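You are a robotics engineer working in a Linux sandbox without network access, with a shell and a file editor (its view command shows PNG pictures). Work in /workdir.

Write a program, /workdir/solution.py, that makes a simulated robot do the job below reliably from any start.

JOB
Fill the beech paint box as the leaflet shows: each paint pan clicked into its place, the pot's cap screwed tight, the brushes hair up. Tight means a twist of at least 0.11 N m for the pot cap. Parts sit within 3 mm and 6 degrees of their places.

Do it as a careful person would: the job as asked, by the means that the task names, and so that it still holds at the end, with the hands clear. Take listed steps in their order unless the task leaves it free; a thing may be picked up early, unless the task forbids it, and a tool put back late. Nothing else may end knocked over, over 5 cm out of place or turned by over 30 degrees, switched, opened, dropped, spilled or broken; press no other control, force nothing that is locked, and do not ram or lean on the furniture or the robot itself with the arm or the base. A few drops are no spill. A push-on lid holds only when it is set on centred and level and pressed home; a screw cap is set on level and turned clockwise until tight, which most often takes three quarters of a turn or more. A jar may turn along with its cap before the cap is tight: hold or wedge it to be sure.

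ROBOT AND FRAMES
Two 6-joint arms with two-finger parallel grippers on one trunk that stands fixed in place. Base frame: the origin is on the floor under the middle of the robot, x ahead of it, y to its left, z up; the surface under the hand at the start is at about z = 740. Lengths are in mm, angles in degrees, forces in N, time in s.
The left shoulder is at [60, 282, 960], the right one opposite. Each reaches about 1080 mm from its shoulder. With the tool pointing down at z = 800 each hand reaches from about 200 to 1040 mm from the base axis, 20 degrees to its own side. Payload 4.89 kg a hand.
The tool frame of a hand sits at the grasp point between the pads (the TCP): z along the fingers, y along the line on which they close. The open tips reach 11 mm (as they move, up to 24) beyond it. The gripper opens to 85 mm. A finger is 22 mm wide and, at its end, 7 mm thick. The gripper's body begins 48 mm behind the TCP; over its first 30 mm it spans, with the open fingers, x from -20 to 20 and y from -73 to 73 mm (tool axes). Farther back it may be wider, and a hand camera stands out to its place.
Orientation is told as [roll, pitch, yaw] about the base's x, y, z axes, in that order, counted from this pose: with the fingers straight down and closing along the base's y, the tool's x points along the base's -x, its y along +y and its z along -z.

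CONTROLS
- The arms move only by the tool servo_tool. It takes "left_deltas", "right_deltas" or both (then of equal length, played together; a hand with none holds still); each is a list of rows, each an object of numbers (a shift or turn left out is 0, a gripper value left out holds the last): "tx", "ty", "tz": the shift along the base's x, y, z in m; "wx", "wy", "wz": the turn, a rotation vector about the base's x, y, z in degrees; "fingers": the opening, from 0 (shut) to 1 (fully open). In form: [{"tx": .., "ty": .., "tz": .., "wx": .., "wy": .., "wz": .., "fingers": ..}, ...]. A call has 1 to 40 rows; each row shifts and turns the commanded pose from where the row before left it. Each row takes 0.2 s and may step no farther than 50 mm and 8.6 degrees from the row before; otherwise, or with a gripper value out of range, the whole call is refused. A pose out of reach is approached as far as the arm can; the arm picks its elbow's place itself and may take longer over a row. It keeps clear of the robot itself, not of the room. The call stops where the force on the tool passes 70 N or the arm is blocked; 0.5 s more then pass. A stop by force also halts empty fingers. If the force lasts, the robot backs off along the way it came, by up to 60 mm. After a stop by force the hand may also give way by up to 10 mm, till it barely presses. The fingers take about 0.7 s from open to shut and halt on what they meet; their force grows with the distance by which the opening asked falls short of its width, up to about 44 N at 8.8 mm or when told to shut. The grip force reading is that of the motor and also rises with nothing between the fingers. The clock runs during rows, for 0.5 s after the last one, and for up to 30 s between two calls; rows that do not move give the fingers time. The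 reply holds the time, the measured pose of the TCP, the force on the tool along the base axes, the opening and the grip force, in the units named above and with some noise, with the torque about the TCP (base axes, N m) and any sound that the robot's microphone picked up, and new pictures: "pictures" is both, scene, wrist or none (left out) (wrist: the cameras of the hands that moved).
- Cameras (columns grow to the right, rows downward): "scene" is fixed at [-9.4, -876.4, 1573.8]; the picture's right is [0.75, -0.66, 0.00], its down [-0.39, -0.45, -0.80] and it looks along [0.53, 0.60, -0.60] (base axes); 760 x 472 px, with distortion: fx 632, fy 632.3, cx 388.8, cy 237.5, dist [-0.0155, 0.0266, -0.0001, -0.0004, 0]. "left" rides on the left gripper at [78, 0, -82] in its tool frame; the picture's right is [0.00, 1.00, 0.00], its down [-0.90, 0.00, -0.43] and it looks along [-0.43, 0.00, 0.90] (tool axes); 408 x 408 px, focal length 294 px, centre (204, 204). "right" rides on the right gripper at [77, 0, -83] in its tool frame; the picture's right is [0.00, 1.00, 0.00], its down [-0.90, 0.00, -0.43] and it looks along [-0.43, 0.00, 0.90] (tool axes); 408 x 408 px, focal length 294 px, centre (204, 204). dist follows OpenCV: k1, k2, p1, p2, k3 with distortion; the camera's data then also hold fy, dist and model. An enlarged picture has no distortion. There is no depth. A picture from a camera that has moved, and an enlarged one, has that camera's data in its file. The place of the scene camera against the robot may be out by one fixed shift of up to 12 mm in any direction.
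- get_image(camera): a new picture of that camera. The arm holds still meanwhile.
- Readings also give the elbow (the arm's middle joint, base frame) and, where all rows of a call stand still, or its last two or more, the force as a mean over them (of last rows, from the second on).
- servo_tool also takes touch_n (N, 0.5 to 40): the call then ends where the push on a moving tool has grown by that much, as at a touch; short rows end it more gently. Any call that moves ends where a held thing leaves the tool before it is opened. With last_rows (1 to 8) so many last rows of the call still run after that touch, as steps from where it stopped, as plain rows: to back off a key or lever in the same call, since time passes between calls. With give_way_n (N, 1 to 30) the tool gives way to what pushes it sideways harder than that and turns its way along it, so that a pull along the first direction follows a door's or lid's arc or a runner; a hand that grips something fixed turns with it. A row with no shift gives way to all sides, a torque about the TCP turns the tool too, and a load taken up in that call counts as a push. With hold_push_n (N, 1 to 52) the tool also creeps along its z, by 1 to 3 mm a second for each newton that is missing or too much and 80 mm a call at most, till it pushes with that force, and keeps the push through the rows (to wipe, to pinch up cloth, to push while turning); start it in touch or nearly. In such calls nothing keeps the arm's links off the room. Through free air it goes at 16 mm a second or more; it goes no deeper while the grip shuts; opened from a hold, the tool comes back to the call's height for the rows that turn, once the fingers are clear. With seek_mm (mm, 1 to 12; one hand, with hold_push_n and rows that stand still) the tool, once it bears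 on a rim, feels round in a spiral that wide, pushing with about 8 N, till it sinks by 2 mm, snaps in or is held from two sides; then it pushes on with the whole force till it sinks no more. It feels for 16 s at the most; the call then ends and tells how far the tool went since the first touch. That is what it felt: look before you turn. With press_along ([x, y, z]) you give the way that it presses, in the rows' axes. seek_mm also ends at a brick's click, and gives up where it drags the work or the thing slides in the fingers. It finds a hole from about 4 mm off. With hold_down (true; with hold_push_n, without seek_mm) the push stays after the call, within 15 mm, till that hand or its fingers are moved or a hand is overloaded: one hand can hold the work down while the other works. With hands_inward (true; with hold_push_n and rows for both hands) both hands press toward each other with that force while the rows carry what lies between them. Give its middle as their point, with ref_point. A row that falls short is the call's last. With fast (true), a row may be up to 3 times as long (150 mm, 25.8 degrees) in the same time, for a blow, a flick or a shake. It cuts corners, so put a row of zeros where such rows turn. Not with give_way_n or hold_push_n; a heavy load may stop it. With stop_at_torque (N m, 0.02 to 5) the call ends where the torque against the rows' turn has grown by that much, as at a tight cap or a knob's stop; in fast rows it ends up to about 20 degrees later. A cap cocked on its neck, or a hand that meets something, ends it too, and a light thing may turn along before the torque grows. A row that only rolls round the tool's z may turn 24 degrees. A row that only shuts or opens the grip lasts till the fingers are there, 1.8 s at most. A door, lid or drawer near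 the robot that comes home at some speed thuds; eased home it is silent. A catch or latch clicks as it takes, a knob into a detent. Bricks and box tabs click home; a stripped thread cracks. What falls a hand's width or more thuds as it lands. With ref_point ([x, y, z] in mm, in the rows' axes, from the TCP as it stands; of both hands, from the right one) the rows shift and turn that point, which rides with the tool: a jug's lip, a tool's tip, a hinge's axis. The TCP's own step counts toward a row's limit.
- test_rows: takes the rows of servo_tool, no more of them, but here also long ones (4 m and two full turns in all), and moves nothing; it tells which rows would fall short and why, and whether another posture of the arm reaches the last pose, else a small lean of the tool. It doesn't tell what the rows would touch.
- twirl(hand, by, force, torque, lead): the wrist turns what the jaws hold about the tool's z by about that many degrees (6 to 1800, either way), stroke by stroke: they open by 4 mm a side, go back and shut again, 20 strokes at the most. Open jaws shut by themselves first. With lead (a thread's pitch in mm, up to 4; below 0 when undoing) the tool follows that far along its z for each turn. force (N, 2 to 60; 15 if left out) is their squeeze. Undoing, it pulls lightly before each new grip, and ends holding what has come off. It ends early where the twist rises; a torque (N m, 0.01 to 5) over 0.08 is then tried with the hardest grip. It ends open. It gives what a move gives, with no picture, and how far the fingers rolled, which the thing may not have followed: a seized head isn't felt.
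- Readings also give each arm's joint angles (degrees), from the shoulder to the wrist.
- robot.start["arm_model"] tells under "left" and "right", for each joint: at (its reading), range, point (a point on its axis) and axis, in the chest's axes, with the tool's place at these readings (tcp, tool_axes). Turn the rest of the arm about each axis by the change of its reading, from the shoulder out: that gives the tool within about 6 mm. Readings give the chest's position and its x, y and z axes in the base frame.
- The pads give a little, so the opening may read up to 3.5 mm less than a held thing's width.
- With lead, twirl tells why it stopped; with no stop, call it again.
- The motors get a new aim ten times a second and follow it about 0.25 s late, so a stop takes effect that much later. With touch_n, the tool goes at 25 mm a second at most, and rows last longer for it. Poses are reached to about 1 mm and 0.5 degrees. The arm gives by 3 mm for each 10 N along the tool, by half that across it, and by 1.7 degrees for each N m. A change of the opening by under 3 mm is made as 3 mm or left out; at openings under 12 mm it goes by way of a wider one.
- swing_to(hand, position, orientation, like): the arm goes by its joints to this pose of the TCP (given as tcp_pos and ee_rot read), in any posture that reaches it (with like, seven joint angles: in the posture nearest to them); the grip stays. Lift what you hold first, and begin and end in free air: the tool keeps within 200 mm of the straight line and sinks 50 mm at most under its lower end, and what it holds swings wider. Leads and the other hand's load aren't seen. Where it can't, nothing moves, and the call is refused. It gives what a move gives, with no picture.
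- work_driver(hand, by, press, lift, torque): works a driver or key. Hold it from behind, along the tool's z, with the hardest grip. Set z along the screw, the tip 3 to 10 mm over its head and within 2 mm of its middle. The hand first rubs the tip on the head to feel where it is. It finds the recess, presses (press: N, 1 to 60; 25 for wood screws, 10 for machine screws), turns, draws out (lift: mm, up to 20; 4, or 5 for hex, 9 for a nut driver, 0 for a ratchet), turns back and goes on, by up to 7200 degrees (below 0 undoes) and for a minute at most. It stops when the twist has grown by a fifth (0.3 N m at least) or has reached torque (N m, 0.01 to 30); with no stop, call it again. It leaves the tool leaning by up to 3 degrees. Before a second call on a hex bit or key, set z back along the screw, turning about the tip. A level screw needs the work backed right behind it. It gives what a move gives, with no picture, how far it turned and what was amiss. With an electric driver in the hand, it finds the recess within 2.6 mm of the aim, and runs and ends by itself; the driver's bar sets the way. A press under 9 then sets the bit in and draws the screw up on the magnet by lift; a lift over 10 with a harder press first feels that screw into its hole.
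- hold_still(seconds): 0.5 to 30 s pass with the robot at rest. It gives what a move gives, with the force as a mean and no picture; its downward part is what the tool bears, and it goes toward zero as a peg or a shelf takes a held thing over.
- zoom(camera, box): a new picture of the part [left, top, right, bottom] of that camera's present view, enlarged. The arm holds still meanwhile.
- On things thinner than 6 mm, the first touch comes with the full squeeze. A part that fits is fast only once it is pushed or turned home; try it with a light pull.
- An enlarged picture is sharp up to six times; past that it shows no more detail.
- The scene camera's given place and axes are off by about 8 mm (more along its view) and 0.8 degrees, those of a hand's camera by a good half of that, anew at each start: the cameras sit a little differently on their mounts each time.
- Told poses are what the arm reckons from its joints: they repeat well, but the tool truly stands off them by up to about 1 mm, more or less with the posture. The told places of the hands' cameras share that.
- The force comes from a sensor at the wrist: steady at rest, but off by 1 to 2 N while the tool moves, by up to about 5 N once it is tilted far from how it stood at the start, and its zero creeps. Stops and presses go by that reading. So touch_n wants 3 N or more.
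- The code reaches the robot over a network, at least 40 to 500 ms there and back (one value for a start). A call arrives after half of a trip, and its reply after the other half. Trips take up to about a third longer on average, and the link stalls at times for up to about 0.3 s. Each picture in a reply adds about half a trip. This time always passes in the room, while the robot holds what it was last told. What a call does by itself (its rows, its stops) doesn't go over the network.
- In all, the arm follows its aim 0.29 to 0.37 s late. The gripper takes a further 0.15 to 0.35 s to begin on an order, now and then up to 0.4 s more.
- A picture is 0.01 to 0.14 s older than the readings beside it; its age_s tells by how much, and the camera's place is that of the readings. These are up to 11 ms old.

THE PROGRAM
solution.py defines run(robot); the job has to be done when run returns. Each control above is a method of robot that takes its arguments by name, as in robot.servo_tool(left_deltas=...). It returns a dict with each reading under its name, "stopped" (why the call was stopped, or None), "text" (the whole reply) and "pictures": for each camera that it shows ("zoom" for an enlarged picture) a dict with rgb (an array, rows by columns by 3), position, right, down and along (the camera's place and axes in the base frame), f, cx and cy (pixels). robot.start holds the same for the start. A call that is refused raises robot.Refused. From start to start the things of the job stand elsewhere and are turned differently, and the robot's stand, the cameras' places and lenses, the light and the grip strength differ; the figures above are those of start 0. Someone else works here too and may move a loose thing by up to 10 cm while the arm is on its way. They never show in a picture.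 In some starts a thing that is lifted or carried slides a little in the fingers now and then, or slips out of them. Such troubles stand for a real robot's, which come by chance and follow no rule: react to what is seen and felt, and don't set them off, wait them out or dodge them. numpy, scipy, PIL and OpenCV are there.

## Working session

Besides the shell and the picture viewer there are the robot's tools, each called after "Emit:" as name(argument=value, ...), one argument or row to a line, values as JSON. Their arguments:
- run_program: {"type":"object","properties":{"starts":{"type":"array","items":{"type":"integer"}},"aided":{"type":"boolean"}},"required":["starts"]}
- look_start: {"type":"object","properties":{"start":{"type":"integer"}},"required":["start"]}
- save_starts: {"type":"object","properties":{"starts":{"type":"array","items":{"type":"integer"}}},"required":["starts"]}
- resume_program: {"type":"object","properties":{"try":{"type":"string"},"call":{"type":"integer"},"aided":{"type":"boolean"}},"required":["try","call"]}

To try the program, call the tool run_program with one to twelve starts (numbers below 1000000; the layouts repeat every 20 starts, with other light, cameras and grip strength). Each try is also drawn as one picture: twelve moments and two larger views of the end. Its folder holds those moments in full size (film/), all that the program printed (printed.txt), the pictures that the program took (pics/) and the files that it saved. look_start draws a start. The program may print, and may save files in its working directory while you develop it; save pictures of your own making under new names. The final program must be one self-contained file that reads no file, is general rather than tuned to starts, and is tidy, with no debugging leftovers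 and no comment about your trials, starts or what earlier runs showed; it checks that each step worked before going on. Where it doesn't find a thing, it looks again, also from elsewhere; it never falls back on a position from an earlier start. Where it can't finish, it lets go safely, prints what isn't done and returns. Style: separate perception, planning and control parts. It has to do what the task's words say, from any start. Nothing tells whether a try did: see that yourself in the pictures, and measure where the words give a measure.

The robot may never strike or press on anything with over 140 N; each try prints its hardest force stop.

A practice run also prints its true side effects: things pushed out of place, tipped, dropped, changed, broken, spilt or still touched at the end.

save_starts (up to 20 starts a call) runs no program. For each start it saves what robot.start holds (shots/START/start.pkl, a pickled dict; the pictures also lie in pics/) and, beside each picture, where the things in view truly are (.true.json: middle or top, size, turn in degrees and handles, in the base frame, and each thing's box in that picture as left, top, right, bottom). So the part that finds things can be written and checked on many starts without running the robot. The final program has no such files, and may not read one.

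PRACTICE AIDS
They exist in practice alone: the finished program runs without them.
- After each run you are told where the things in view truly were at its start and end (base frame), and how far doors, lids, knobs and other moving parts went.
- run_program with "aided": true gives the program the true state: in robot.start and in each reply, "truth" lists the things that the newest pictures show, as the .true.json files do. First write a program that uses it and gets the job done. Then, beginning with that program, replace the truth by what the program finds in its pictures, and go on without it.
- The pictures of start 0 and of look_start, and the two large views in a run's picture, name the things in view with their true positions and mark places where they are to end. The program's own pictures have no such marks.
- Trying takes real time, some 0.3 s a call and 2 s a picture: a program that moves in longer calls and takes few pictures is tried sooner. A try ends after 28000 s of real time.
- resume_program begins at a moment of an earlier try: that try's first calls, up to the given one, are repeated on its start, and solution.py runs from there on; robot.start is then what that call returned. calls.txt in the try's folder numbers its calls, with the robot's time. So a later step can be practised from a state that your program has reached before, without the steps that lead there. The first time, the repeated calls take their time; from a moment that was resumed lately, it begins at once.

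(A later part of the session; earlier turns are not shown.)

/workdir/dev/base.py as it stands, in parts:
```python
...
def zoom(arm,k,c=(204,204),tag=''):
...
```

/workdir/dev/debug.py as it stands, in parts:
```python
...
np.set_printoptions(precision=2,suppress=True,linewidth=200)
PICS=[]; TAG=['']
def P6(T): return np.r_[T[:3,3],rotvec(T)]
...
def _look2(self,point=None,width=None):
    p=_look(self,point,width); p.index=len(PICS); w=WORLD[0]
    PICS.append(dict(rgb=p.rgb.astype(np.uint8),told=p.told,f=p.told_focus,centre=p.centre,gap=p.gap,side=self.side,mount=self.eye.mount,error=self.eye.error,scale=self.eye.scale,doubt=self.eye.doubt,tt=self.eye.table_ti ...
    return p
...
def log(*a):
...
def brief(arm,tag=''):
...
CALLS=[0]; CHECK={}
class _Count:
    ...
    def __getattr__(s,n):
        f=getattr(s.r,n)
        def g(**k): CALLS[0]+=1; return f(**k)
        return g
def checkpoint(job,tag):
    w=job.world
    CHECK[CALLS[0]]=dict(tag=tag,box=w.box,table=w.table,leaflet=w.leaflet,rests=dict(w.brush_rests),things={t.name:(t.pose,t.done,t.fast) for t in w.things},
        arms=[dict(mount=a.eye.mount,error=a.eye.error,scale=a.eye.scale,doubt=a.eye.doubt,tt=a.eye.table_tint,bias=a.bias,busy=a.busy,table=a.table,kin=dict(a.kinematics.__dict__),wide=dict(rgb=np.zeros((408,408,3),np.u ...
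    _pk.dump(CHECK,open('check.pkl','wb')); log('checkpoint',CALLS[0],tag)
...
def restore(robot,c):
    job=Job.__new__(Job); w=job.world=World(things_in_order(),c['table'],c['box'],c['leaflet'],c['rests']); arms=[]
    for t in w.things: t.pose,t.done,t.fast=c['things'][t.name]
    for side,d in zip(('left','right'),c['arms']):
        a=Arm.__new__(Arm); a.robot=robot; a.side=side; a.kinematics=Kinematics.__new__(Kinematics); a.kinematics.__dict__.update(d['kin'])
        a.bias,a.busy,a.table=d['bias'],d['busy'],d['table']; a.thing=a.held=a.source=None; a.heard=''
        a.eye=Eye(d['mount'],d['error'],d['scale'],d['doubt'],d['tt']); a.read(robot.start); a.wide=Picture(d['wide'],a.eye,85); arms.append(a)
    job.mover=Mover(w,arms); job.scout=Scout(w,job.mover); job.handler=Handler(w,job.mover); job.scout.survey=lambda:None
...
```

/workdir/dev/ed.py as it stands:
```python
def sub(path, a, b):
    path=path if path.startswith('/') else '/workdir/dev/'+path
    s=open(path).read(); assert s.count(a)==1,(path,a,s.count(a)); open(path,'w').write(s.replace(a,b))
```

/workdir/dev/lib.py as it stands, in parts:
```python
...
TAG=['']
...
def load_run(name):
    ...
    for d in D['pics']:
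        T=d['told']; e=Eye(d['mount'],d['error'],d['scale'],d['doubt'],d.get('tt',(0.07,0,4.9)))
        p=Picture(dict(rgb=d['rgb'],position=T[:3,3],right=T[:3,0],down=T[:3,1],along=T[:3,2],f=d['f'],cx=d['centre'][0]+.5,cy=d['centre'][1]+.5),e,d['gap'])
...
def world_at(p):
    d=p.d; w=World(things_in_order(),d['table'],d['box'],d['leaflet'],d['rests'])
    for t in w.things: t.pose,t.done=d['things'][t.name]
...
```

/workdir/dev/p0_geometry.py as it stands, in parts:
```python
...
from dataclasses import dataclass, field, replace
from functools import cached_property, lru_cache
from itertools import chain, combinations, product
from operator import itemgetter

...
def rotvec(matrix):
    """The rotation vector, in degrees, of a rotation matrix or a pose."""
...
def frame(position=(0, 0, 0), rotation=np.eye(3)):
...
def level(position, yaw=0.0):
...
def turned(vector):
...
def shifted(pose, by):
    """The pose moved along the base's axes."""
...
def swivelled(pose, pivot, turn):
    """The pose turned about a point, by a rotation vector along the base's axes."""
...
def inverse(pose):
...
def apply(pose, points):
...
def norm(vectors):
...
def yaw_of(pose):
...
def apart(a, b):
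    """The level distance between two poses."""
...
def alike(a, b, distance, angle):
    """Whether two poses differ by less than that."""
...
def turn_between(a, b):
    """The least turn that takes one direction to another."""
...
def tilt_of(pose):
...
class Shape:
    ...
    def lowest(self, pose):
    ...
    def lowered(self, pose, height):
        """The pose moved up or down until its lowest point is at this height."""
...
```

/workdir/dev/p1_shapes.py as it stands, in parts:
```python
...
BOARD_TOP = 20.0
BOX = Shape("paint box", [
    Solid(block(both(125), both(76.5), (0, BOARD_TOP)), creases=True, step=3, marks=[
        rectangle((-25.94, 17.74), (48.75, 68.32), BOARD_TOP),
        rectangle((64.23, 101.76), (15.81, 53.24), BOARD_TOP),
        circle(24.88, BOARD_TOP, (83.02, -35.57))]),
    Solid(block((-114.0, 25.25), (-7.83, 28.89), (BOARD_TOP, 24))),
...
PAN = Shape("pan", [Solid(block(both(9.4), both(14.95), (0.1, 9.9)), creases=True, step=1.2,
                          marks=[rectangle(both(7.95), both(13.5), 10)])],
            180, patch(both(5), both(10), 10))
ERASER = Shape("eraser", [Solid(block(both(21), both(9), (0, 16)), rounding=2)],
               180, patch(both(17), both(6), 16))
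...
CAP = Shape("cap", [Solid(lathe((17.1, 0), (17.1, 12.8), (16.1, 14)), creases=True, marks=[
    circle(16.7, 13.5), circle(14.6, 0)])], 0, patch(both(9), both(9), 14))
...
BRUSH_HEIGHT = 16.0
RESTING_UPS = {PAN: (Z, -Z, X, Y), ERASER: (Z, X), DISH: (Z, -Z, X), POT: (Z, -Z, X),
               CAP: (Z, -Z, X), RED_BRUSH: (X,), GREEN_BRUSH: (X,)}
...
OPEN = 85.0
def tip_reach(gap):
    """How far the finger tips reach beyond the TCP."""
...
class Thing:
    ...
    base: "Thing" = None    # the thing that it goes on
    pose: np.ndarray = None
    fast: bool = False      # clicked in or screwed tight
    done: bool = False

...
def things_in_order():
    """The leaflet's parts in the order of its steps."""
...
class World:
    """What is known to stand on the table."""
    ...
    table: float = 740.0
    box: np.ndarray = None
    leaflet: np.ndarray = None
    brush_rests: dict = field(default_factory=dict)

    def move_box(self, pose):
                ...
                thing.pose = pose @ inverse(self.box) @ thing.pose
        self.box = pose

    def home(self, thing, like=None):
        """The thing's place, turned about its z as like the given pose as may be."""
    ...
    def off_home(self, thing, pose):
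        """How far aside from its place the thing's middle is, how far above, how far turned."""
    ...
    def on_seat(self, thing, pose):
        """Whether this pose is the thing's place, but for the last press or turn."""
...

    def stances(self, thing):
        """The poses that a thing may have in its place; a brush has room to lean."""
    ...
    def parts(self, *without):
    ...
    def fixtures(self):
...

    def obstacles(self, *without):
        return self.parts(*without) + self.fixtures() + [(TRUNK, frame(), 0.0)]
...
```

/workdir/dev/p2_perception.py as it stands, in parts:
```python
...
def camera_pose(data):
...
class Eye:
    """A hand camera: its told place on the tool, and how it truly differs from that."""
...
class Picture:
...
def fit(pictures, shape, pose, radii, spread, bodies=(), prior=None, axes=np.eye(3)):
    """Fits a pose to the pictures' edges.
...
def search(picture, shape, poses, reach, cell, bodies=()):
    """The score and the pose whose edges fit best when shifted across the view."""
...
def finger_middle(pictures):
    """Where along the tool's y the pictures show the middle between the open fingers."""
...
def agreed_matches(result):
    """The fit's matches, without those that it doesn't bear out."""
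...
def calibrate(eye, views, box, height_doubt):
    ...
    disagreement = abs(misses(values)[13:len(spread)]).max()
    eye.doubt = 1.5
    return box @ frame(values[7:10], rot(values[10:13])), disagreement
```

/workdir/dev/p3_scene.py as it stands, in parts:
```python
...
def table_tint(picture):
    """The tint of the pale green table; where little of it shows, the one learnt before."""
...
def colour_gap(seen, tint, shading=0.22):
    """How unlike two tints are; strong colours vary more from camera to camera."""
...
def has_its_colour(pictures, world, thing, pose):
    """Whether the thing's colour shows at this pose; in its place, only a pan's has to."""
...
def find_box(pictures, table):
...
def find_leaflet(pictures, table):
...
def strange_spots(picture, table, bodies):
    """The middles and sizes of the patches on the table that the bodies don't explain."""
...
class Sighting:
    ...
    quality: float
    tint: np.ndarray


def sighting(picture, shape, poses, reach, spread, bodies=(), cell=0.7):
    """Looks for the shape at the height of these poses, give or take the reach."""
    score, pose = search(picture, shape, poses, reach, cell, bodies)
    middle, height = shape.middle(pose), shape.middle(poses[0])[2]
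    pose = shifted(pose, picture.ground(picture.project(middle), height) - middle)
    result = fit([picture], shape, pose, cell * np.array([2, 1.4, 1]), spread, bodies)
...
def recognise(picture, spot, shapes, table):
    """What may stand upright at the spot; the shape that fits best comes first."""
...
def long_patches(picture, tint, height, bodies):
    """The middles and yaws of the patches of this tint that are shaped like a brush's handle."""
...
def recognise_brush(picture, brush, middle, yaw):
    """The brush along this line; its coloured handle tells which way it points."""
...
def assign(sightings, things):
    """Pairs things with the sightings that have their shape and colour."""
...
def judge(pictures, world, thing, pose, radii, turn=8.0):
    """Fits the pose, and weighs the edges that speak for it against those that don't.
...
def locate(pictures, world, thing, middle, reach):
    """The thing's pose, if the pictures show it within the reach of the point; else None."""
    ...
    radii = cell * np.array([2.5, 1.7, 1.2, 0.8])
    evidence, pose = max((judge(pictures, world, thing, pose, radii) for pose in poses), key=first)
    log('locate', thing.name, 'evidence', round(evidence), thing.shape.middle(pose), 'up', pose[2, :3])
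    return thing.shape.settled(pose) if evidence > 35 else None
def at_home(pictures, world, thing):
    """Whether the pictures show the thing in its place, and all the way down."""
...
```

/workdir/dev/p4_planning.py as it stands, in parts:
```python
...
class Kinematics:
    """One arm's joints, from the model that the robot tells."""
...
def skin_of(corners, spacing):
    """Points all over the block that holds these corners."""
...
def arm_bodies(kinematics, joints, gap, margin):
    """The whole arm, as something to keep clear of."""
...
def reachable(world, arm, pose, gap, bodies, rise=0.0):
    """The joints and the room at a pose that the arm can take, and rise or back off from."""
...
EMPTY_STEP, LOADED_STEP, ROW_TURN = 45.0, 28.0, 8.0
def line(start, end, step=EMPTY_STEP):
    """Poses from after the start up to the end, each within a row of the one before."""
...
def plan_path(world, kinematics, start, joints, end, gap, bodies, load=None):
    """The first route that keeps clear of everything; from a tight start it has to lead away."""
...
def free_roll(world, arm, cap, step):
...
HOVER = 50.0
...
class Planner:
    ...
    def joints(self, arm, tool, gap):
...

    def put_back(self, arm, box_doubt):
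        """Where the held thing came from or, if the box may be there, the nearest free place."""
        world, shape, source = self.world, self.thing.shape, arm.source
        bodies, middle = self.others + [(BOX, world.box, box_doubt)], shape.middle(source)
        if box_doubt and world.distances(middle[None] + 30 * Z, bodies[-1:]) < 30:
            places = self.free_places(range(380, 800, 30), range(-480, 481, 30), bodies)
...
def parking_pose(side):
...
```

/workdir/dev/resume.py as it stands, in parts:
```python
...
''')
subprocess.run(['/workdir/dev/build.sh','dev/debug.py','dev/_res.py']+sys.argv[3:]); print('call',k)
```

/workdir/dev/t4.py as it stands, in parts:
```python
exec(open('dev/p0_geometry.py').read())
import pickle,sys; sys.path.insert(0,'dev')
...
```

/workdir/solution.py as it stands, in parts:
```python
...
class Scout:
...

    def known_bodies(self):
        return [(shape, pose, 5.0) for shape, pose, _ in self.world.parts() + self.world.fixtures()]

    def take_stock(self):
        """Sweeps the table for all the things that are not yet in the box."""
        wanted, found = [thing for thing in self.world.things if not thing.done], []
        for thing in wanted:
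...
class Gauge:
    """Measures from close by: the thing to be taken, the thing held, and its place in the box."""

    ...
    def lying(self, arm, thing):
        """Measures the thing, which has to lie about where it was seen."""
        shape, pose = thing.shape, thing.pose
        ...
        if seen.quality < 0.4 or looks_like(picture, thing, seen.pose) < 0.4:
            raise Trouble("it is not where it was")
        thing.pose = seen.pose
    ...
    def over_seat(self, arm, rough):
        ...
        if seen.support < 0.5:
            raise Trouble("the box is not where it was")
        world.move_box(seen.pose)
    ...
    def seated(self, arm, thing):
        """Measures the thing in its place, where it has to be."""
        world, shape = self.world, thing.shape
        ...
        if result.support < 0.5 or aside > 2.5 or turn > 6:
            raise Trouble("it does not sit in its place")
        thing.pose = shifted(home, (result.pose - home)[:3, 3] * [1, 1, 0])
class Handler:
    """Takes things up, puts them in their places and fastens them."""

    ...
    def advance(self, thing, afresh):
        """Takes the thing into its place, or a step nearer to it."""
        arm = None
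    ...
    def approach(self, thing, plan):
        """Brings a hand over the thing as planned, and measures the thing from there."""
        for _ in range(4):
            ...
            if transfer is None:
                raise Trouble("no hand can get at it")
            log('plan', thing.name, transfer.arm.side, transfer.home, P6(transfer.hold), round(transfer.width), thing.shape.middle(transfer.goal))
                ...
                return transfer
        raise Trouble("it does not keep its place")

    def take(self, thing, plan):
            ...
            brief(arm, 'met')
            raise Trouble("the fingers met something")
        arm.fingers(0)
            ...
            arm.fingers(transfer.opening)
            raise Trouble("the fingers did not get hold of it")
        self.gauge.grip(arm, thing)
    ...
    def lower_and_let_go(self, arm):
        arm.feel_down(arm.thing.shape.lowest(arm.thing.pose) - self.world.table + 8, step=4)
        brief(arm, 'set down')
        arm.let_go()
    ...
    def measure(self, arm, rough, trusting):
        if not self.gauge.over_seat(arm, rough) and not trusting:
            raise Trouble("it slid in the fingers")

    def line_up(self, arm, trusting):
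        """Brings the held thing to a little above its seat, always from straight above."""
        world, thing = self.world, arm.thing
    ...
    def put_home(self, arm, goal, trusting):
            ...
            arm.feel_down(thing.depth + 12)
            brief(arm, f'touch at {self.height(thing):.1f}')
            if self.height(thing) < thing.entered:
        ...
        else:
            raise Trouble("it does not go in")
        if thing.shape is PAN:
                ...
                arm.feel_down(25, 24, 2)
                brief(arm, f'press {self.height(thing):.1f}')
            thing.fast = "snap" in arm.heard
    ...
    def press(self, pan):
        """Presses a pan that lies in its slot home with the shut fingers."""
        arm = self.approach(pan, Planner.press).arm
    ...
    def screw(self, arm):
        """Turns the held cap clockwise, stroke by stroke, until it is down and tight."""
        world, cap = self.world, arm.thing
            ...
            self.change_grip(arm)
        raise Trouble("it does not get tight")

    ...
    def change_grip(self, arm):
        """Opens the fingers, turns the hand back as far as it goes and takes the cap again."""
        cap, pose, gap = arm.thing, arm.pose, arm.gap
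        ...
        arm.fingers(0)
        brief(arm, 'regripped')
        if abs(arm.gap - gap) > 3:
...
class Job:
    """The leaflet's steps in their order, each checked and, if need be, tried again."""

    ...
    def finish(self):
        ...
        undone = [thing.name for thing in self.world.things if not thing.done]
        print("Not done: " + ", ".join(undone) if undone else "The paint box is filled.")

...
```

```bash
cd /workdir/dev && cat > p5_control.py <<'EOF'


# ======================================================================================
# Control
# ======================================================================================

class Trouble(Exception):
    """A step did not work out; it may be tried again."""


def lose(thing, reason):
    """Marks the thing as one that has to be looked for, and gives the trouble to raise."""
    thing.lost = True
    return Trouble(reason)


def insist(action, tries=3):
    """Does the action, and again if it ends in trouble; the last trouble is passed on."""
    for _ in range(tries - 1):
        try:
            return action()
        except Trouble as trouble:
            print(f"Trying again, as {trouble}.")
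    return action()


class Arm:
    """One arm with its gripper and camera."""

    def __init__(self, robot, side):
        self.robot, self.side = robot, side
        self.kinematics = Kinematics(robot.start, side)
        self.bias = frame()     # from the told pose to the one that the camera's place implies
        self.busy = True        # not parked
        self.neighbour = []     # the other arm, parked
        self.barred = []        # poses that it failed to get to
        self.table = None       # the table's height as this arm reckons it
        self.thing = None       # what it holds,
        self.held = None        # that thing's pose in the tool frame,
        self.source = None      # and where it was taken from
        self.heard = ""
        self.read(robot.start)
        picture = robot.start["pictures"][side]
        self.eye = Eye(inverse(self.pose) @ camera_pose(picture))
        self.wide = Picture(picture, self.eye, self.gap)

    def read(self, reply):
        self.told = hand_pose(reply[self.side + "_tcp_pos"], *reply[self.side + "_ee_rot"])
        self.joints = np.array(reply[self.side + "_joint angles"])[self.kinematics.live]
        self.gap = reply[self.side + "_finger_gap"]
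        self.stopped = reply["stopped"] or ""
        self.heard += str(reply.get("heard", ""))
        self.stands_at(self.told @ self.bias)

    def stands_at(self, pose):
        self.pose = pose
        if self.thing:
            self.thing.pose = pose @ self.held

    def hold(self, thing, pose):
        self.thing, self.held, thing.pose = thing, inverse(self.pose) @ pose, pose

    @property
    def load(self):
        """Points on what it holds, in the tool frame."""
        return apply(self.held, skin_of(self.thing.shape.corners, 12)) if self.thing else None

    def send(self, rows, **options):
        gap, thing = self.gap, self.thing
        try:
            self.read(self.robot.servo_tool(**{self.side + "_deltas": rows}, **options))
        except self.robot.Refused as refusal:
            raise Trouble(f"a move was refused ({refusal})") from refusal
        if thing and ("left the tool" in self.stopped or self.gap < gap - 4):
            brief(self, 'slip')
            self.thing, thing.pose = None, thing.shape.lowered(thing.pose, self.table)
            raise lose(thing, "it slipped out of the fingers")

    def play(self, poses, gap=None, **options):
        """Sends the tool through the poses, until something stops it."""
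        rows = []
        for before, after in zip([self.pose, *poses], poses):
            step = np.r_[(after[:3, 3] - before[:3, 3]) / 1000, rotvec(after @ inverse(before))]
            rows.append(dict(zip(("tx", "ty", "tz", "wx", "wy", "wz"), map(float, step))))
        if gap is not None:
            rows[len(rows) // 3]["fingers"] = float(gap / OPEN)
        for start in range(0, len(rows), 40):
            self.send(rows[start:start + 40], **options)
            if self.stopped:
                break

    def move(self, poses, gap=None):
        """Goes through the poses; if it doesn't get to the last one, it comes back."""
        path = [self.pose, *poses]
        self.play(poses, gap)
        if not alike(self.pose, path[-1], 8, 4):
            brief(self, 'missed')
            self.barred.append(path[-1])
            passed = path[int(np.argmin([norm(pose[:3, 3] - self.pose[:3, 3]) + 5 * norm(
                rotvec(pose @ inverse(self.pose))) for pose in path]))::-1]
            self.play(line(self.pose, passed[0]) + passed[1:])
            raise Trouble("the arm did not get where it was sent")

    def go(self, pose):
        self.move(line(self.pose, pose, LOADED_STEP))

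    def rise(self, height):
        self.go(shifted(self.pose, Z * height))

    def feel(self, pose, force=4.0, step=4.0):
        """Goes slowly toward the pose; tells whether it met something."""
        self.play(line(self.pose, pose, step), touch_n=force)
        return bool(self.stopped)

    def feel_down(self, depth, force=4.0, step=3.0):
        return self.feel(shifted(self.pose, -Z * depth), force, step)

    def feel_round(self):
        """Lets a held thing that bears on a rim feel round for its seat."""
        self.send([{}] * 3, hold_push_n=8, seek_mm=3, press_along=[0, 0, -1])

    def push_down(self, force):
        """Pushes with that force for a moment, and then draws back."""
        self.send([{}] * 8, hold_push_n=force)
        brief(self, 'pressed')
        self.send([{"tz": 0.04}])

    def fingers(self, gap):
        self.send([{"fingers": float(gap / OPEN)}])

    def let_go(self):
        self.thing = None
        self.fingers(self.gap + 9)
        self.go(self.pose @ frame(-Z * HOVER))

    def look(self, point=None, width=None):
        """A picture of the whole view, or of a field of that width around the point."""
        size = self.wide.size
        middle, half = size / 2, size[0] / 2
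        if point is not None:
            local = apply(inverse(self.pose @ self.eye.mount @ self.eye.error), point)
            half = np.clip(self.wide.focus * width / 2 / local[2], half / 6, half)
            middle = np.clip(middle + self.wide.focus * local[:2] / local[2], half, size - half)
        box = [float(edge) for edge in (*(middle - half), *(middle + half))]
        picture = Picture(self.robot.zoom(camera=self.side, box=box)["pictures"]["zoom"],
                          self.eye, self.gap)
        self.bias = inverse(self.told) @ picture.tool
        self.stands_at(picture.tool)
        return picture


class Mover:
    """Takes the arms from place to place without touching anything."""

    def __init__(self, world, arms):
        self.world, self.arms = world, arms
        for arm in arms:
            arm.neighbour = parked_bodies(self.other(arm))

    def other(self, arm):
        return self.arms[arm is self.arms[0]]

    def busy_first(self):
        return sorted(self.arms, key=lambda arm: not arm.busy)

    def travel(self, arm, pose, gap=None):
        other = self.other(arm)
        bodies = self.world.obstacles(arm.thing) + arm_bodies(
            other.kinematics, other.joints, other.gap, 25.0)
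        path = plan_path(self.world, arm.kinematics, arm.pose, arm.joints, pose,
                         max(gap or 0, arm.gap), bodies, arm.load)
        if path is None:
            log('no path', arm.side, P6(arm.pose), arm.joints, P6(pose))
            arm.barred.append(pose)
            raise Trouble("there is no clear way for the arm")
        arm.busy = True
        arm.move(path, gap)

    def park(self, arm):
        if arm.busy:
            self.travel(arm, parking_pose(arm.side))
            arm.busy = False

    def send(self, arm, pose, gap=None):
        """Gets the other arm out of the way, and this one to the pose."""
        self.park(self.other(arm))
        self.travel(arm, pose, gap)

    def tour(self, arm, poses):
        """Takes the open hand to each of the poses that it can get to, and halts there."""
        for pose in poses:
            try:
                self.send(arm, pose, OPEN)
            except Trouble:
                continue
            yield pose


class Scout:
    """Moves the cameras about to learn where everything is."""

    def __init__(self, world, mover):
        self.world, self.mover, self.arms = world, mover, mover.arms
        self.sweeps = 0

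    def sweep(self):
        """Takes each arm in turn over its half of the table, with a picture from each stop."""
        self.sweeps += 1
        for arm in self.mover.busy_first():
            poses = overview_poses(arm.side, self.sweeps // 3 % 2)
            if apart(poses[-1], arm.pose) < apart(poses[0], arm.pose):
                poses.reverse()
            for _ in self.mover.tour(arm, poses):
                yield arm, arm.look()

    def survey(self):
        """Finds the box and the leaflet, calibrates both cameras and takes stock."""
        world, pictures = self.world, []
        for arm in self.arms:
            arm.go(hand_pose((*arm.pose[:2, 3], max(1045, arm.pose[2, 3]))))
        for _ in range(4):
            pictures += [picture for _, picture in self.sweep()]
            world.box = find_box(pictures, world.table)
            world.leaflet = find_leaflet(pictures, world.table)
            if world.box is not None and world.leaflet is not None:
                break
        else:
            raise Trouble("the paint box or its leaflet is not to be seen")
        for arm in self.mover.busy_first():
            arm.eye.table_tint = np.median(
                [table_tint(picture) for picture in pictures if picture.eye is arm.eye], axis=0)
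            insist(partial(self.calibrate, arm))
        world.table = np.mean([arm.table for arm in self.arms])
        leaflet = find_leaflet(pictures, world.table)
        world.leaflet = world.leaflet if leaflet is None else leaflet
        self.take_stock()

    def view_box(self, arm):
        """Fits the box to what the arm sees from afar; None if it is not about where it was."""
        world, wide = self.world, arm.look()
        poses = [world.box @ turned(Z * yaw) for yaw in range(-6, 7, 2)]
        spread, bodies = (15, 15, 5, 1, 1, 4), world.parts()
        pose = fit([wide], BOX, search(wide, BOX, poses, 25, 2.5)[1], (5, 3, 2), spread, bodies).pose
        pictures = [wide] + [arm.look(apply(pose, (x, 0, BOARD_TOP)), 190) for x in (-55, 55)]
        result = fit(pictures, BOX, pose, (1.5, 0.8, 0.5), spread, bodies)
        log('view_box', round(result.support, 2), P6(inverse(world.box) @ result.pose))
        if result.support > 0.55 and tilt_of(result.pose) < 0.6 * arm.eye.doubt + 0.3:
            return result
        return None

    def views_of_box(self, arm, count):
        """Fits of the box from up to that many sides; it is sought anew if it has been moved."""
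        world = self.world
        for attempt in range(3):
            poses = calibration_viewpoints(world, arm, count + attempt)
            results = [self.view_box(arm) for _ in self.mover.tour(arm, poses)]
            results = [result for result in results if result]
            if len(results) > 0.6 * count:
                world.move_box(level((*results[-1].pose[:2, 3], world.table),
                                     yaw_of(results[-1].pose)))
                return results
            box = find_box([picture for _, picture in self.sweep()], world.table)
            if box is not None:
                world.move_box(box)
        raise Trouble("the paint box is not to be seen")

    def check_box(self):
        self.views_of_box(self.mover.busy_first()[0], 1)

    def calibrate(self, arm):
        """Learns the camera's true mounting from views of the box, and its height by a touch."""
        world, results = self.world, self.views_of_box(arm, 5)
        views = [agreed_matches(result) for result in results]
        box, disagreement = calibrate(arm.eye, views, world.box, 3.0)
        log('calibrated', arm.side, round(disagreement, 1), P6(box), P6(arm.eye.error))
        if disagreement > 4:
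            arm.eye.error, arm.eye.scale = frame(), 1.0
            raise Trouble("the views of the box do not agree")
        world.box = level(box[:3, 3], yaw_of(box))
        touched = level((*box[:2, 3], self.touch_board(arm)), yaw_of(box))
        if abs(touched[2, 3] - box[2, 3]) < 5:
            world.box = calibrate(arm.eye, views, touched, 0.4)[0]
        arm.table, arm.eye.doubt = world.box[2, 3], 1.5
        arm.eye.middle = finger_middle([result.matches[0].picture for result in results])
        log('touched', touched[2, 3], P6(world.box), P6(arm.eye.error), 'middle', arm.eye.middle)

    def touch_board(self, arm):
        """The table's height, from a touch of the shut fingers on the box's bare wood."""
        world, options = self.world, []
        spot = apply(world.box, (47, -8, BOARD_TOP + tip_reach(0) + 40))
        for pose in [hand_pose(spot, yaw=yaw) for yaw in range(-150, 151, 30)]:
            found = reachable(world, arm, shifted(pose, -20 * Z), 0, world.obstacles(), HOVER)
            if found:
                options.append((abs(found[0] - arm.joints).max(), pose))
        if not options:
            return world.box[2, 3]
        self.mover.send(arm, min(options, key=first)[1], 0)
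        arm.look()
        arm.feel_down(48, step=4)
        height = arm.pose[2, 3] - tip_reach(0) - BOARD_TOP
        arm.rise(HOVER)
        return height

    def notice(self, arm, picture, things, bodies):
        """Zooms in on whatever in the picture the bodies don't explain, to see what it is."""
        found, shapes = [], [shape for shape in RESTING_UPS if not shape.slender]

        def keep(candidates):
            found.extend([seen for seen in candidates
                          if seen.quality > 0.42 and assign([seen], things)][:1])

        for brush in [thing for thing in things if thing.shape.slender]:
            for middle, yaw in long_patches(picture, brush.tint, arm.table + BRUSH_HEIGHT, bodies):
                keep([recognise_brush(arm.look(middle, 200), brush, middle, yaw)])
        bodies = bodies + [seen.body for seen in found]
        for spot, size in strange_spots(picture, arm.table, bodies):
            if size < 90 and all(norm(seen.shape.middle(seen.pose) - spot) > 14 for seen in found):
                keep(recognise(arm.look(spot, 100), spot, shapes, arm.table))
        return found

    def take_stock(self):
        """Sweeps the table for all the things that are not yet in the box."""
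        wanted, found = [thing for thing in self.world.things if not thing.done], []
        for thing in wanted:
            thing.lost = True
        for arm, picture in self.sweep():
            bodies = self.world.known_bodies() + [seen.body for seen in found]
            found += self.notice(arm, picture, wanted, bodies)
            if len(assign(found, wanted)) == len(wanted):
                break
        for thing, seen in assign(found, wanted):
            thing.pose, thing.lost = seen.pose, thing.shape.slender
            log('stock', thing.name, round(seen.quality, 2), round(colour_gap(seen.tint, thing.tint), 1), thing.shape.middle(seen.pose))
        for thing in wanted:
            if thing.shape.slender and thing.pose is not None:
                self.examine(thing, thing.shape.middle(thing.pose), 20)

    def examine(self, thing, middle, reach):
        """Looks for the thing from three sides, within the reach of the point."""
        width = 2 * (reach + thing.shape.radius) + 20
        arm, poses = stereo_viewpoints(self.world, self.arms, middle, max(280, 1.1 * width))
        pictures = [arm.look(middle, width) for _ in self.mover.tour(arm, poses)]
        pose = locate(pictures, self.world, thing, middle, reach) if len(pictures) > 1 else None
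        if pose is not None and reach > 20:
            thing.pose = pose
            self.examine(thing, thing.shape.middle(pose), 20)
        elif pose is not None:
            self.world.record(thing, pose)

    def likely_places(self, thing):
        """Points with a reach around them: its last place, strange spots, and the box."""
        world, shape = self.world, thing.shape
        if thing.pose is not None:
            last = shape.middle(thing.pose)
            if thing.pose is not None and world.near_home(thing):
                yield shape.middle(world.home(thing)), 20
            yield np.array([*last[:2], world.table + 18]), 105
        for arm, picture in self.sweep():
            for spot, size in strange_spots(picture, arm.table, world.known_bodies()):
                if 0.8 * shape.radius < size < 2.5 * shape.radius + 25:
                    yield spot, 60 if shape.slender else 20
        for x in (-60, 60):
            yield apply(world.box, (x, 0, BOARD_TOP)), 105

    def find(self, thing):
        """Looks for a thing that has been moved or dropped, or was not seen so far."""
        for middle, reach in self.likely_places(thing):
            log('find', thing.name, middle, reach)
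            self.examine(thing, middle, reach)
            if not thing.lost:
                return
        raise Trouble("it is nowhere to be seen")

    def inspect(self):
        """The things that, seen from three sides, are not in their places."""
        world, pictures = self.world, []
        for result in self.views_of_box(self.mover.busy_first()[0], 3):
            for matches in result.matches:
                matches.picture.told = world.box @ inverse(result.pose) @ matches.picture.told
                pictures.append(matches.picture)
        return [thing for thing in world.things
                if thing.done and not at_home(pictures, world, thing)]
EOF
cat > p6_job.py <<'EOF'


class Gauge:
    """Measures from close by: the thing to be taken, the thing held, and its place in the box."""

    def __init__(self, world):
        self.world = world
        self.support = 0.0      # how well the held thing's fit was borne out when it was taken

    def lying(self, arm, thing):
        """Measures the thing, which has to lie about where it was seen."""
        shape, pose = thing.shape, thing.pose
        if abs(shape.lowest(pose) - arm.table) < 2.5:
            pose = shape.lowered(pose, arm.table)
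        middle = shape.middle(pose)
        poses = [swivelled(pose, middle, Z * turn * 80 / shape.radius)
                 for turn in (0, -1, 1, -2, 2)]
        picture = arm.look(middle, 2 * shape.radius + 30)
        seen = sighting(picture, shape, poses, 7, (5, 5, 0.5, 0.3, 0.3, 6),
                        self.world.screens(thing), 0.5)
        log('lying', thing.name, round(seen.quality, 2), P6(inverse(pose) @ seen.pose))
        if seen.quality < 0.4 or not has_its_colour([picture], self.world, thing, seen.pose):
            raise lose(thing, "it is not where it was")
        thing.pose = seen.pose

    def close_up(self, arm):
        """A picture of the held thing, and its fit there; it can only lie off along the pads."""
        shape, pose = arm.thing.shape, arm.thing.pose
        picture = arm.look(shape.middle(pose), 2 * shape.radius + 35)
        closing, screens = arm.pose[:3, 1], self.world.screens(arm.thing)
        up = pose[:3, :3] @ arm.source[2, :3]
        return picture, fit(
            [picture], shape, search(picture, shape, [arm.thing.pose], 4, 0.35, screens)[1],
            (0.7, 0.5, 0.35), (3, 0.01, 0.02, 0.01, 0.1, 0.01), screens, arm.thing.pose,
            np.c_[np.cross(closing, up), closing, up])

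    def grip(self, arm, thing, grasp):
        """Measures the thing, now centred between the pads, while it still lies on its support."""
        closing = arm.pose[:3, 1]
        pose = swivelled(thing.pose, grasp[:3, 3], turn_between(grasp[:3, 1], closing))
        arm.source = shifted(pose, closing * (
            (arm.pose[:3, 3] - grasp[:3, 3]) @ closing + arm.eye.middle))
        arm.hold(thing, arm.source)
        _, result = self.close_up(arm)
        log('grip', round(result.support, 2), round(result.length), P6(inverse(thing.pose) @ result.pose), P6(inverse(arm.pose) @ result.pose))
        self.support = result.support
        if result.support > 0.3:
            arm.hold(thing, result.pose)

    def box(self, arm, pictures):
        """Measures the box, which has to stand about where it was seen."""
        world = self.world

        def fitted(pose):
            return fit(pictures, BOX, pose, (2, 1, 0.5), (10, 10, 0.8, 0.15, 0.15, 4),
                       world.parts(), level((*pose[:2, 3], arm.table), yaw_of(pose)))

        seen = fitted(world.box)
        if seen.support < 0.75:
            poses = [world.box @ turned(Z * yaw) for yaw in (0, -2, 2, -4, 4)]
            pose = search(pictures[0], BOX, poses, 12, 1.5, world.parts())[1]
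            seen = max(seen, fitted(pose), key=attrgetter("support"))
        log('box', round(seen.support, 2), round(seen.length), P6(inverse(world.box) @ seen.pose))
        if seen.support < 0.58:
            world.box_doubt = 110.0
            raise Trouble("the box is not where it was")
        world.move_box(seen.pose)

    def over_seat(self, arm, trusting):
        """Measures the box, and checks that the held thing still sits in the fingers as it did."""
        shape, (near, result) = arm.thing.shape, self.close_up(arm)
        slide = norm(shape.middle(result.pose) - shape.middle(arm.thing.pose))
        log('load', round(result.support, 2), round(slide, 2), P6(inverse(arm.thing.pose) @ result.pose))
        self.box(arm, [arm.look(), near])
        if not trusting and (slide > (2.0 if shape.slender else 0.8)
                             or result.support < 0.65 * self.support):
            raise Trouble("it slid in the fingers")

    def seated(self, arm, thing):
        """Measures the thing in its place, where it has to be."""
        world, shape, home = self.world, thing.shape, self.world.home(thing, thing.pose)
        picture = arm.look(shape.middle(home), 2 * shape.radius + 25)
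        radii = (3, 2, 1.2, 0.7) if shape.slender else (1.5, 1, 0.7)
        result = max((fit([picture], shape, pose, radii, (3, 3, 0.3, 1, 1, 2), world.screens(thing))
                      for pose in world.stances(thing)), key=attrgetter("support"))
        log('seated', round(result.support, 2), round(result.length), P6(inverse(home) @ result.pose), np.array(world.off_home(thing, result.pose)))
        top = Z * shape.size[2]
        thing.pose = result.pose if shape.slender else shifted(
            home, (apply(result.pose, top) - apply(home, top)) * [1, 1, 0])
        if result.support < 0.5 or not world.on_seat(thing, result.pose):
            raise lose(thing, "it does not sit in its place")


class Handler:
    """Takes things up, puts them in their places and fastens them."""

    def __init__(self, world, mover):
        self.world, self.mover, self.gauge = world, mover, Gauge(world)

    def planner(self, thing):
        return Planner(self.world, self.mover.arms, thing)

    def height(self, thing):
        return self.world.off_home(thing, thing.pose)[1]

    def advance(self, thing, afresh):
        """Takes the thing into its place, or a step nearer to it."""
        arm = None
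        if not self.world.on_seat(thing, thing.pose):
            thing.fast = False
            transfer = self.take(thing, partial(Planner.carry, afresh=afresh))
            arm = transfer.arm
            arm.rise(HOVER)
            if not transfer.home:
                self.set_down(arm, transfer.goal)
                return
            self.put_home(arm, transfer.goal, trusting=afresh)
        elif thing.shape is CAP and not thing.fast:
            arm = self.take(thing, Planner.regrip).arm
            self.screw(arm)
            arm.let_go()
        if thing.shape is PAN and not thing.fast:
            arm = self.press(thing)
        if arm:
            self.gauge.seated(arm, thing)
        thing.done = True

    def approach(self, thing, plan):
        """Brings a hand over the thing as planned, and measures the thing from there."""
        for _ in range(4):
            transfer, expected = plan(self.planner(thing)), thing.pose
            if transfer is None:
                raise lose(thing, "no hand can get at it")
            log('plan', thing.name, transfer.arm.side, transfer.home, P6(transfer.hold), round(transfer.width), thing.shape.middle(transfer.goal))
            self.mover.send(transfer.arm, shifted(expected @ transfer.hold, Z * HOVER),
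                            transfer.opening if transfer.width else 0)
            self.gauge.lying(transfer.arm, thing)
            if apart(expected, thing.pose) < 3:
                return transfer
        raise lose(thing, "it does not keep its place")

    def take(self, thing, plan):
        """Shuts the fingers on the thing; if that fails, the hand comes up again."""
        transfer = self.approach(thing, plan)
        arm, shape, grasp = transfer.arm, thing.shape, thing.pose @ transfer.hold
        arm.go(shifted(grasp, Z * (HOVER - 10)))
        if arm.feel(grasp, step=5):
            brief(arm, 'met')
            arm.go(shifted(grasp, Z * HOVER))
            raise lose(thing, "the fingers met something")
        arm.fingers(0)
        brief(arm, 'gripped')
        narrower = transfer.width - arm.gap
        on_its_side = shape is ERASER and transfer.width < 20 and 2.6 < narrower < 5
        if -2 < narrower < 4.5 and not on_its_side:
            self.gauge.grip(arm, thing, grasp)
            return transfer
        arm.fingers(transfer.opening)
        arm.rise(HOVER)
        if on_its_side:
            thing.pose = shape.lowered(swivelled(
                thing.pose, shape.middle(thing.pose), thing.pose[:3, 0] * 90), arm.table)
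            raise Trouble("it lies on its side")
        raise lose(thing, "the fingers did not get hold of it")

    def set_down(self, arm, pose):
        """Sets the held thing down at this pose."""
        thing = arm.thing
        self.mover.send(arm, shifted(pose @ inverse(arm.held), Z * HOVER))
        self.lower_and_let_go(arm)
        thing.lost = abs(thing.pose[2, 3] - pose[2, 3]) > 6
        thing.pose = shifted(pose, (thing.pose - pose)[:3, 3] * [1, 1, 0])

    def lower_and_let_go(self, arm):
        arm.feel_down(arm.thing.shape.lowest(arm.thing.pose) - self.world.table + 8, step=4)
        brief(arm, 'set down')
        arm.let_go()

    def put_back(self, arm):
        """Frees the hand: the thing goes back where it came from or, failing that, straight down."""
        world, thing = self.world, arm.thing
        try:
            if thing.base and world.on_seat(thing, thing.pose):
                arm.let_go()
            else:
                arm.rise(max(0, HOVER - self.height(thing)))
                self.set_down(arm, self.planner(thing).put_back(arm))
        except Trouble:
            thing.lost = True
            if arm.thing:
                self.lower_and_let_go(arm)

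    def line_up(self, arm, trusting):
        """Brings the held thing to a little above its seat, always from straight above."""
        world, thing = self.world, arm.thing
        for _ in range(3):
            goal = shifted(world.home(thing, thing.pose), Z * (thing.depth + 4))
            pose = goal @ inverse(arm.held)
            if norm(rotvec(pose @ inverse(arm.pose))) < 0.7:
                pose = shifted(arm.pose, (goal - thing.pose)[:3, 3])
            above = shifted(pose, 6 * Z)
            arm.move(line(arm.pose, above, LOADED_STEP) + [above] + line(above, pose, 3))
            self.gauge.over_seat(arm, trusting)
            miss = inverse(world.home(thing, thing.pose)) @ thing.pose
            log('miss', P6(miss))
            if norm(miss[:2, 3]) < (0.7 if thing.shape.slender else 0.45) \
                    and norm(rotvec(miss)) < 1.5:
                return

    def insert(self, arm, trusting):
        """Lowers the held thing into its seat; on the rim, it feels round for the way in."""
        thing = arm.thing
        for _ in range(3):
            self.line_up(arm, trusting)
            arm.feel_down(thing.depth + 12)
            brief(arm, f'touch at {self.height(thing):.1f}')
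            if self.height(thing) > thing.entered:
                arm.feel_round()
                brief(arm, f'sought {self.height(thing):.1f}')
            if self.height(thing) < thing.entered:
                return
            arm.rise(thing.depth + 8 - self.height(thing))
        raise Trouble("it does not go in")

    def put_home(self, arm, goal, trusting):
        thing = arm.thing
        self.mover.send(arm, shifted(goal @ inverse(arm.held), Z * HOVER))
        self.gauge.over_seat(arm, trusting)
        arm.heard = ""
        self.insert(arm, trusting)
        if thing.shape is PAN:
            if "snap" not in arm.heard:
                arm.feel_down(25, 24, 2)
                brief(arm, f'press {self.height(thing):.1f}')
            thing.fast = "snap" in arm.heard
        if thing.shape is CAP:
            self.screw(arm)
        arm.let_go()

    def press(self, pan):
        """Presses a pan that lies in its slot home with the shut fingers."""
        arm = self.approach(pan, Planner.press).arm
        arm.heard = ""
        for _ in range(2):
            if "snap" not in arm.heard:
                arm.feel_down(HOVER + 14, step=5)
                brief(arm, 'on top')
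                arm.push_down(50)
        arm.rise(HOVER - 15)
        pan.fast = True
        return arm

    def screw(self, arm):
        """Turns the held cap clockwise, stroke by stroke, until it is down and tight."""
        cap = arm.thing
        for _ in range(12):
            if self.twist(arm, free_roll(self.world, arm, cap, -6), 6, 0.12):
                if self.height(cap) > 2.2:
                    self.twist(arm, free_roll(self.world, arm, cap, 6)[:30], 4, 0.5)
                    continue
                if self.twist(arm, free_roll(self.world, arm, cap, -1.5)[:14], 12, 0.2):
                    cap.fast = True
                    return
            self.change_grip(arm)
        raise Trouble("it does not get tight")

    def twist(self, arm, poses, push, torque):
        """Turns through the poses under a push; tells whether the twist grew to the torque."""
        arm.play(poses, hold_push_n=push, stop_at_torque=torque)
        brief(arm, f'stroke {len(poses)} j6 {arm.joints[5]:.0f} h {self.height(arm.thing):.1f}')
        return bool(poses) and "torque" in arm.stopped

    def change_grip(self, arm):
        """Opens the fingers, turns the hand back as far as it goes and takes the cap again."""
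        cap, pose, gap = arm.thing, arm.pose, arm.gap
        arm.thing = None
        arm.fingers(gap + 9)
        arm.rise(4)
        arm.move(free_roll(self.world, arm, cap, 8))
        arm.rise(pose[2, 3] - arm.pose[2, 3])
        arm.fingers(0)
        brief(arm, 'regripped')
        if abs(arm.gap - gap) > 3:
            arm.fingers(gap + 9)
            arm.rise(HOVER)
            raise lose(cap, "the fingers did not get hold of it")
        arm.hold(cap, cap.pose)


class Job:
    """The leaflet's steps in their order, each checked and, if need be, tried again."""

    def __init__(self, robot):
        self.world = World(things_in_order())
        self.mover = Mover(self.world, [Arm(robot, side) for side in ("left", "right")])
        self.scout, self.handler = Scout(self.world, self.mover), Handler(self.world, self.mover)

    def free_hands(self):
        for arm in self.mover.arms:
            if arm.thing:
                self.handler.put_back(arm)

    def fill_in(self, thing):
        """Works on the thing until it is in its place; after each trouble it looks again."""
        troubles, shaken = 0, False
        for arm in self.mover.arms:
            arm.barred.clear()
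        for _ in range(16):
            try:
                if shaken:
                    self.free_hands()
                    self.scout.check_box()
                    if troubles % 4 == 0:
                        self.scout.take_stock()
                if thing.lost:
                    self.scout.find(thing)
                afresh, shaken = shaken and troubles % 3 == 0, False
                self.handler.advance(thing, afresh)
            except Trouble as trouble:
                print(f"The {thing.name}: {trouble}.")
                log('TROUBLE', thing.name, trouble)
                troubles, shaken = troubles + 1, True
            if thing.done or troubles == 9:
                break
        insist(self.free_hands)

    def fill_box(self):
        insist(self.scout.survey)
        for _ in range(3):
            for thing in self.world.things:
                TAG[0] = thing.name
                if not thing.done and (thing.base is None or thing.base.done):
                    self.fill_in(thing)
            for thing in insist(self.scout.inspect):
                thing.done, thing.fast, thing.lost = False, False, True
            if all(thing.done for thing in self.world.things):
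                break

    def finish(self):
        try:
            insist(self.free_hands)
            for arm in self.mover.busy_first():
                insist(partial(self.mover.park, arm))
        except Trouble as trouble:
            print(f"The hands could not be parked, as {trouble}.")
        undone = [thing.name for thing in self.world.things if not thing.done]
        print("Not done: " + ", ".join(undone) if undone else "The paint box is filled.")


def run(robot):
    job = Job(robot)
    try:
        job.fill_box()
    except Trouble as trouble:
        print(f"Stopped, as {trouble}.")
    finally:
        job.finish()
EOF
python3 - <<'EOF'
import sys; sys.path.insert(0,'/workdir/dev')
from ed import sub
sub('p0_geometry.py','from functools import cached_property, lru_cache','from functools import cached_property, lru_cache, partial')
sub('p0_geometry.py','from operator import itemgetter','from operator import attrgetter, itemgetter')
sub('p1_shapes.py','''    pose: np.ndarray = None
    fast:''','''    pose: np.ndarray = None
    lost: bool = True       # its pose, if any, is only where it was last
    fast:''')
sub('p1_shapes.py','''    box: np.ndarray = None
''','''    box: np.ndarray = None
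    box_doubt: float = 0.0      # how far the box may have been moved since it was seen
''')
sub('p1_shapes.py','''        self.box = pose

''','''        self.box, self.box_doubt = pose, 0.0

    def record(self, thing, pose):
        """Notes where a thing lies; a brush that lies high and level has its rest under it."""
        thing.pose, thing.lost = pose, False
        if thing.shape.slender and abs(pose[2, 2]) < 0.06 \\
                and abs(pose[2, 3] - self.table - BRUSH_HEIGHT) < 4:
            self.brush_rests[thing.name] = level(
                (*pose[:2, 3], self.table), np.degrees(np.arctan2(pose[1, 2], pose[0, 2])))

''')
sub('p1_shapes.py','''    def stances(self, thing):''','''    def near_home(self, thing):
        return self.off_home(thing, thing.pose)[0] < 30

    def stances(self, thing):''')
sub('p1_shapes.py','''    def obstacles(self, *without):''','''    def known_bodies(self):
        """What explains a patch in a picture."""
        lost = [thing for thing in self.things if thing.lost]
        return [(shape, pose, 5.0) for shape, pose, _ in self.parts(*lost) + self.fixtures()]

    def obstacles(self, *without):''')
sub('p2_perception.py','''    eye.doubt = 1.5
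''','')
sub('p3_scene.py','''    tint: np.ndarray

''','''    tint: np.ndarray

    @property
    def body(self):
        """What it explains in a picture; a brush has its rest around it."""
        return self.shape, self.pose, 22.0 if self.shape.slender else 5.0

''')
sub('p4_planning.py','''    def put_back(self, arm, box_doubt):''','''    def put_back(self, arm):''')
sub('p4_planning.py','''[(BOX, world.box, box_doubt)], shape.middle(source)
        if box_doubt and world''','''[(BOX, world.box, world.box_doubt)], shape.middle(source)
        if world.box_doubt and world''')
sub('p5_control.py','if thing.pose is not None and world.near_home(thing):','if world.near_home(thing):')
sub('p3_scene.py','''max((judge(pictures, world, thing, pose, radii)
                          for pose in world.stances(thing)), key=first)''','''max((judge(pictures, world, thing, pose, radii, 1.5)
                          for pose in world.stances(thing)), key=first)''')
# debug
sub('debug.py',"doubt=self.eye.doubt,tt=self.eye.table_tint,tag=","doubt=self.eye.doubt,middle=self.eye.middle,tt=self.eye.table_tint,truth=TRUTH[0],tag=")
sub('debug.py',"things={t.name:(t.pose,t.done,t.fast) for t in w.things},","things={t.name:(t.pose,t.done,t.fast,t.lost) for t in w.things},")
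sub('debug.py',"doubt=a.eye.doubt,tt=","doubt=a.eye.doubt,middle=a.eye.middle,tt=")
sub('debug.py',"w=job.world=World(things_in_order(),c['table'],c['box'],c['leaflet'],c['rests'])","w=job.world=World(things_in_order(),c['table'],c['box'],0.0,c['leaflet'],c['rests'])")
sub('debug.py',"t.pose,t.done,t.fast=c['things'][t.name]","t.pose,t.done,t.fast,t.lost=c['things'][t.name]")
sub('debug.py',"a.heard=''\n","a.heard=''; a.barred=[]\n")
sub('debug.py',"d['doubt'],d['tt'])","d['doubt'],d['middle'],d['tt'])")
sub('debug.py',"PICS=[]; TAG=['']","PICS=[]; TAG=['']; TRUTH=[None]")
sub('debug.py',"        def g(**k): CALLS[0]+=1; return f(**k)","        def g(**k):\n            CALLS[0]+=1; r=f(**k); TRUTH[0]=r.get('truth'); return r")
sub('lib.py',"d['doubt'],d.get('tt',(0.07,0,4.9)))","d['doubt'],d.get('middle',0),d.get('tt',(0.07,0,4.9)))")
sub('lib.py',"World(things_in_order(),d['table'],d['box'],d['leaflet'],d['rests'])","World(things_in_order(),d['table'],d['box'],0.0,d['leaflet'],d['rests'])")
EOF
cd /workdir; grep -n "World(" dev/*.py | cut -c1-150; dev/build.sh dev/debug.py; python3 -m pyflakes solution.py 2>&1 | head
```

```text
dev/debug.py:58:    job=Job.__new__(Job); w=job.world=World(things_in_order(),c['table'],c['box'],0.0,c['leaflet'],c['rests']); arms=[]
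dev/exp1.py:11:    world=World(things_in_order()); arms=[Arm(robot,s) for s in ('left','right')]
dev/exp2.py:6:    world=World(things_in_order()); arms=[Arm(robot,s) for s in ('left','right')]
dev/exp3.py:2:    world=World(things_in_order()); arm=Arm(robot,'left')
dev/exp4.py:2:    world=World(things_in_order())
dev/lib.py:42:    d=p.d; w=World(things_in_order(),d['table'],d['box'],0.0,d['leaflet'],d['rests'])
dev/p6_job.py:294:        self.world = World(things_in_order())
dev/t11.py:9:    w=World(things_in_order()); b=tr['beech paint box']; w.box=level([*b['centre'][:2],740],b['yaw']); w.leaflet=level([*LF[s][:2],740],L
dev/t22.py:3:w=World(things_in_order(),740,D['box'],D['leaflet'])
2393 solution.py
python3.13: No module named pyflakes
```

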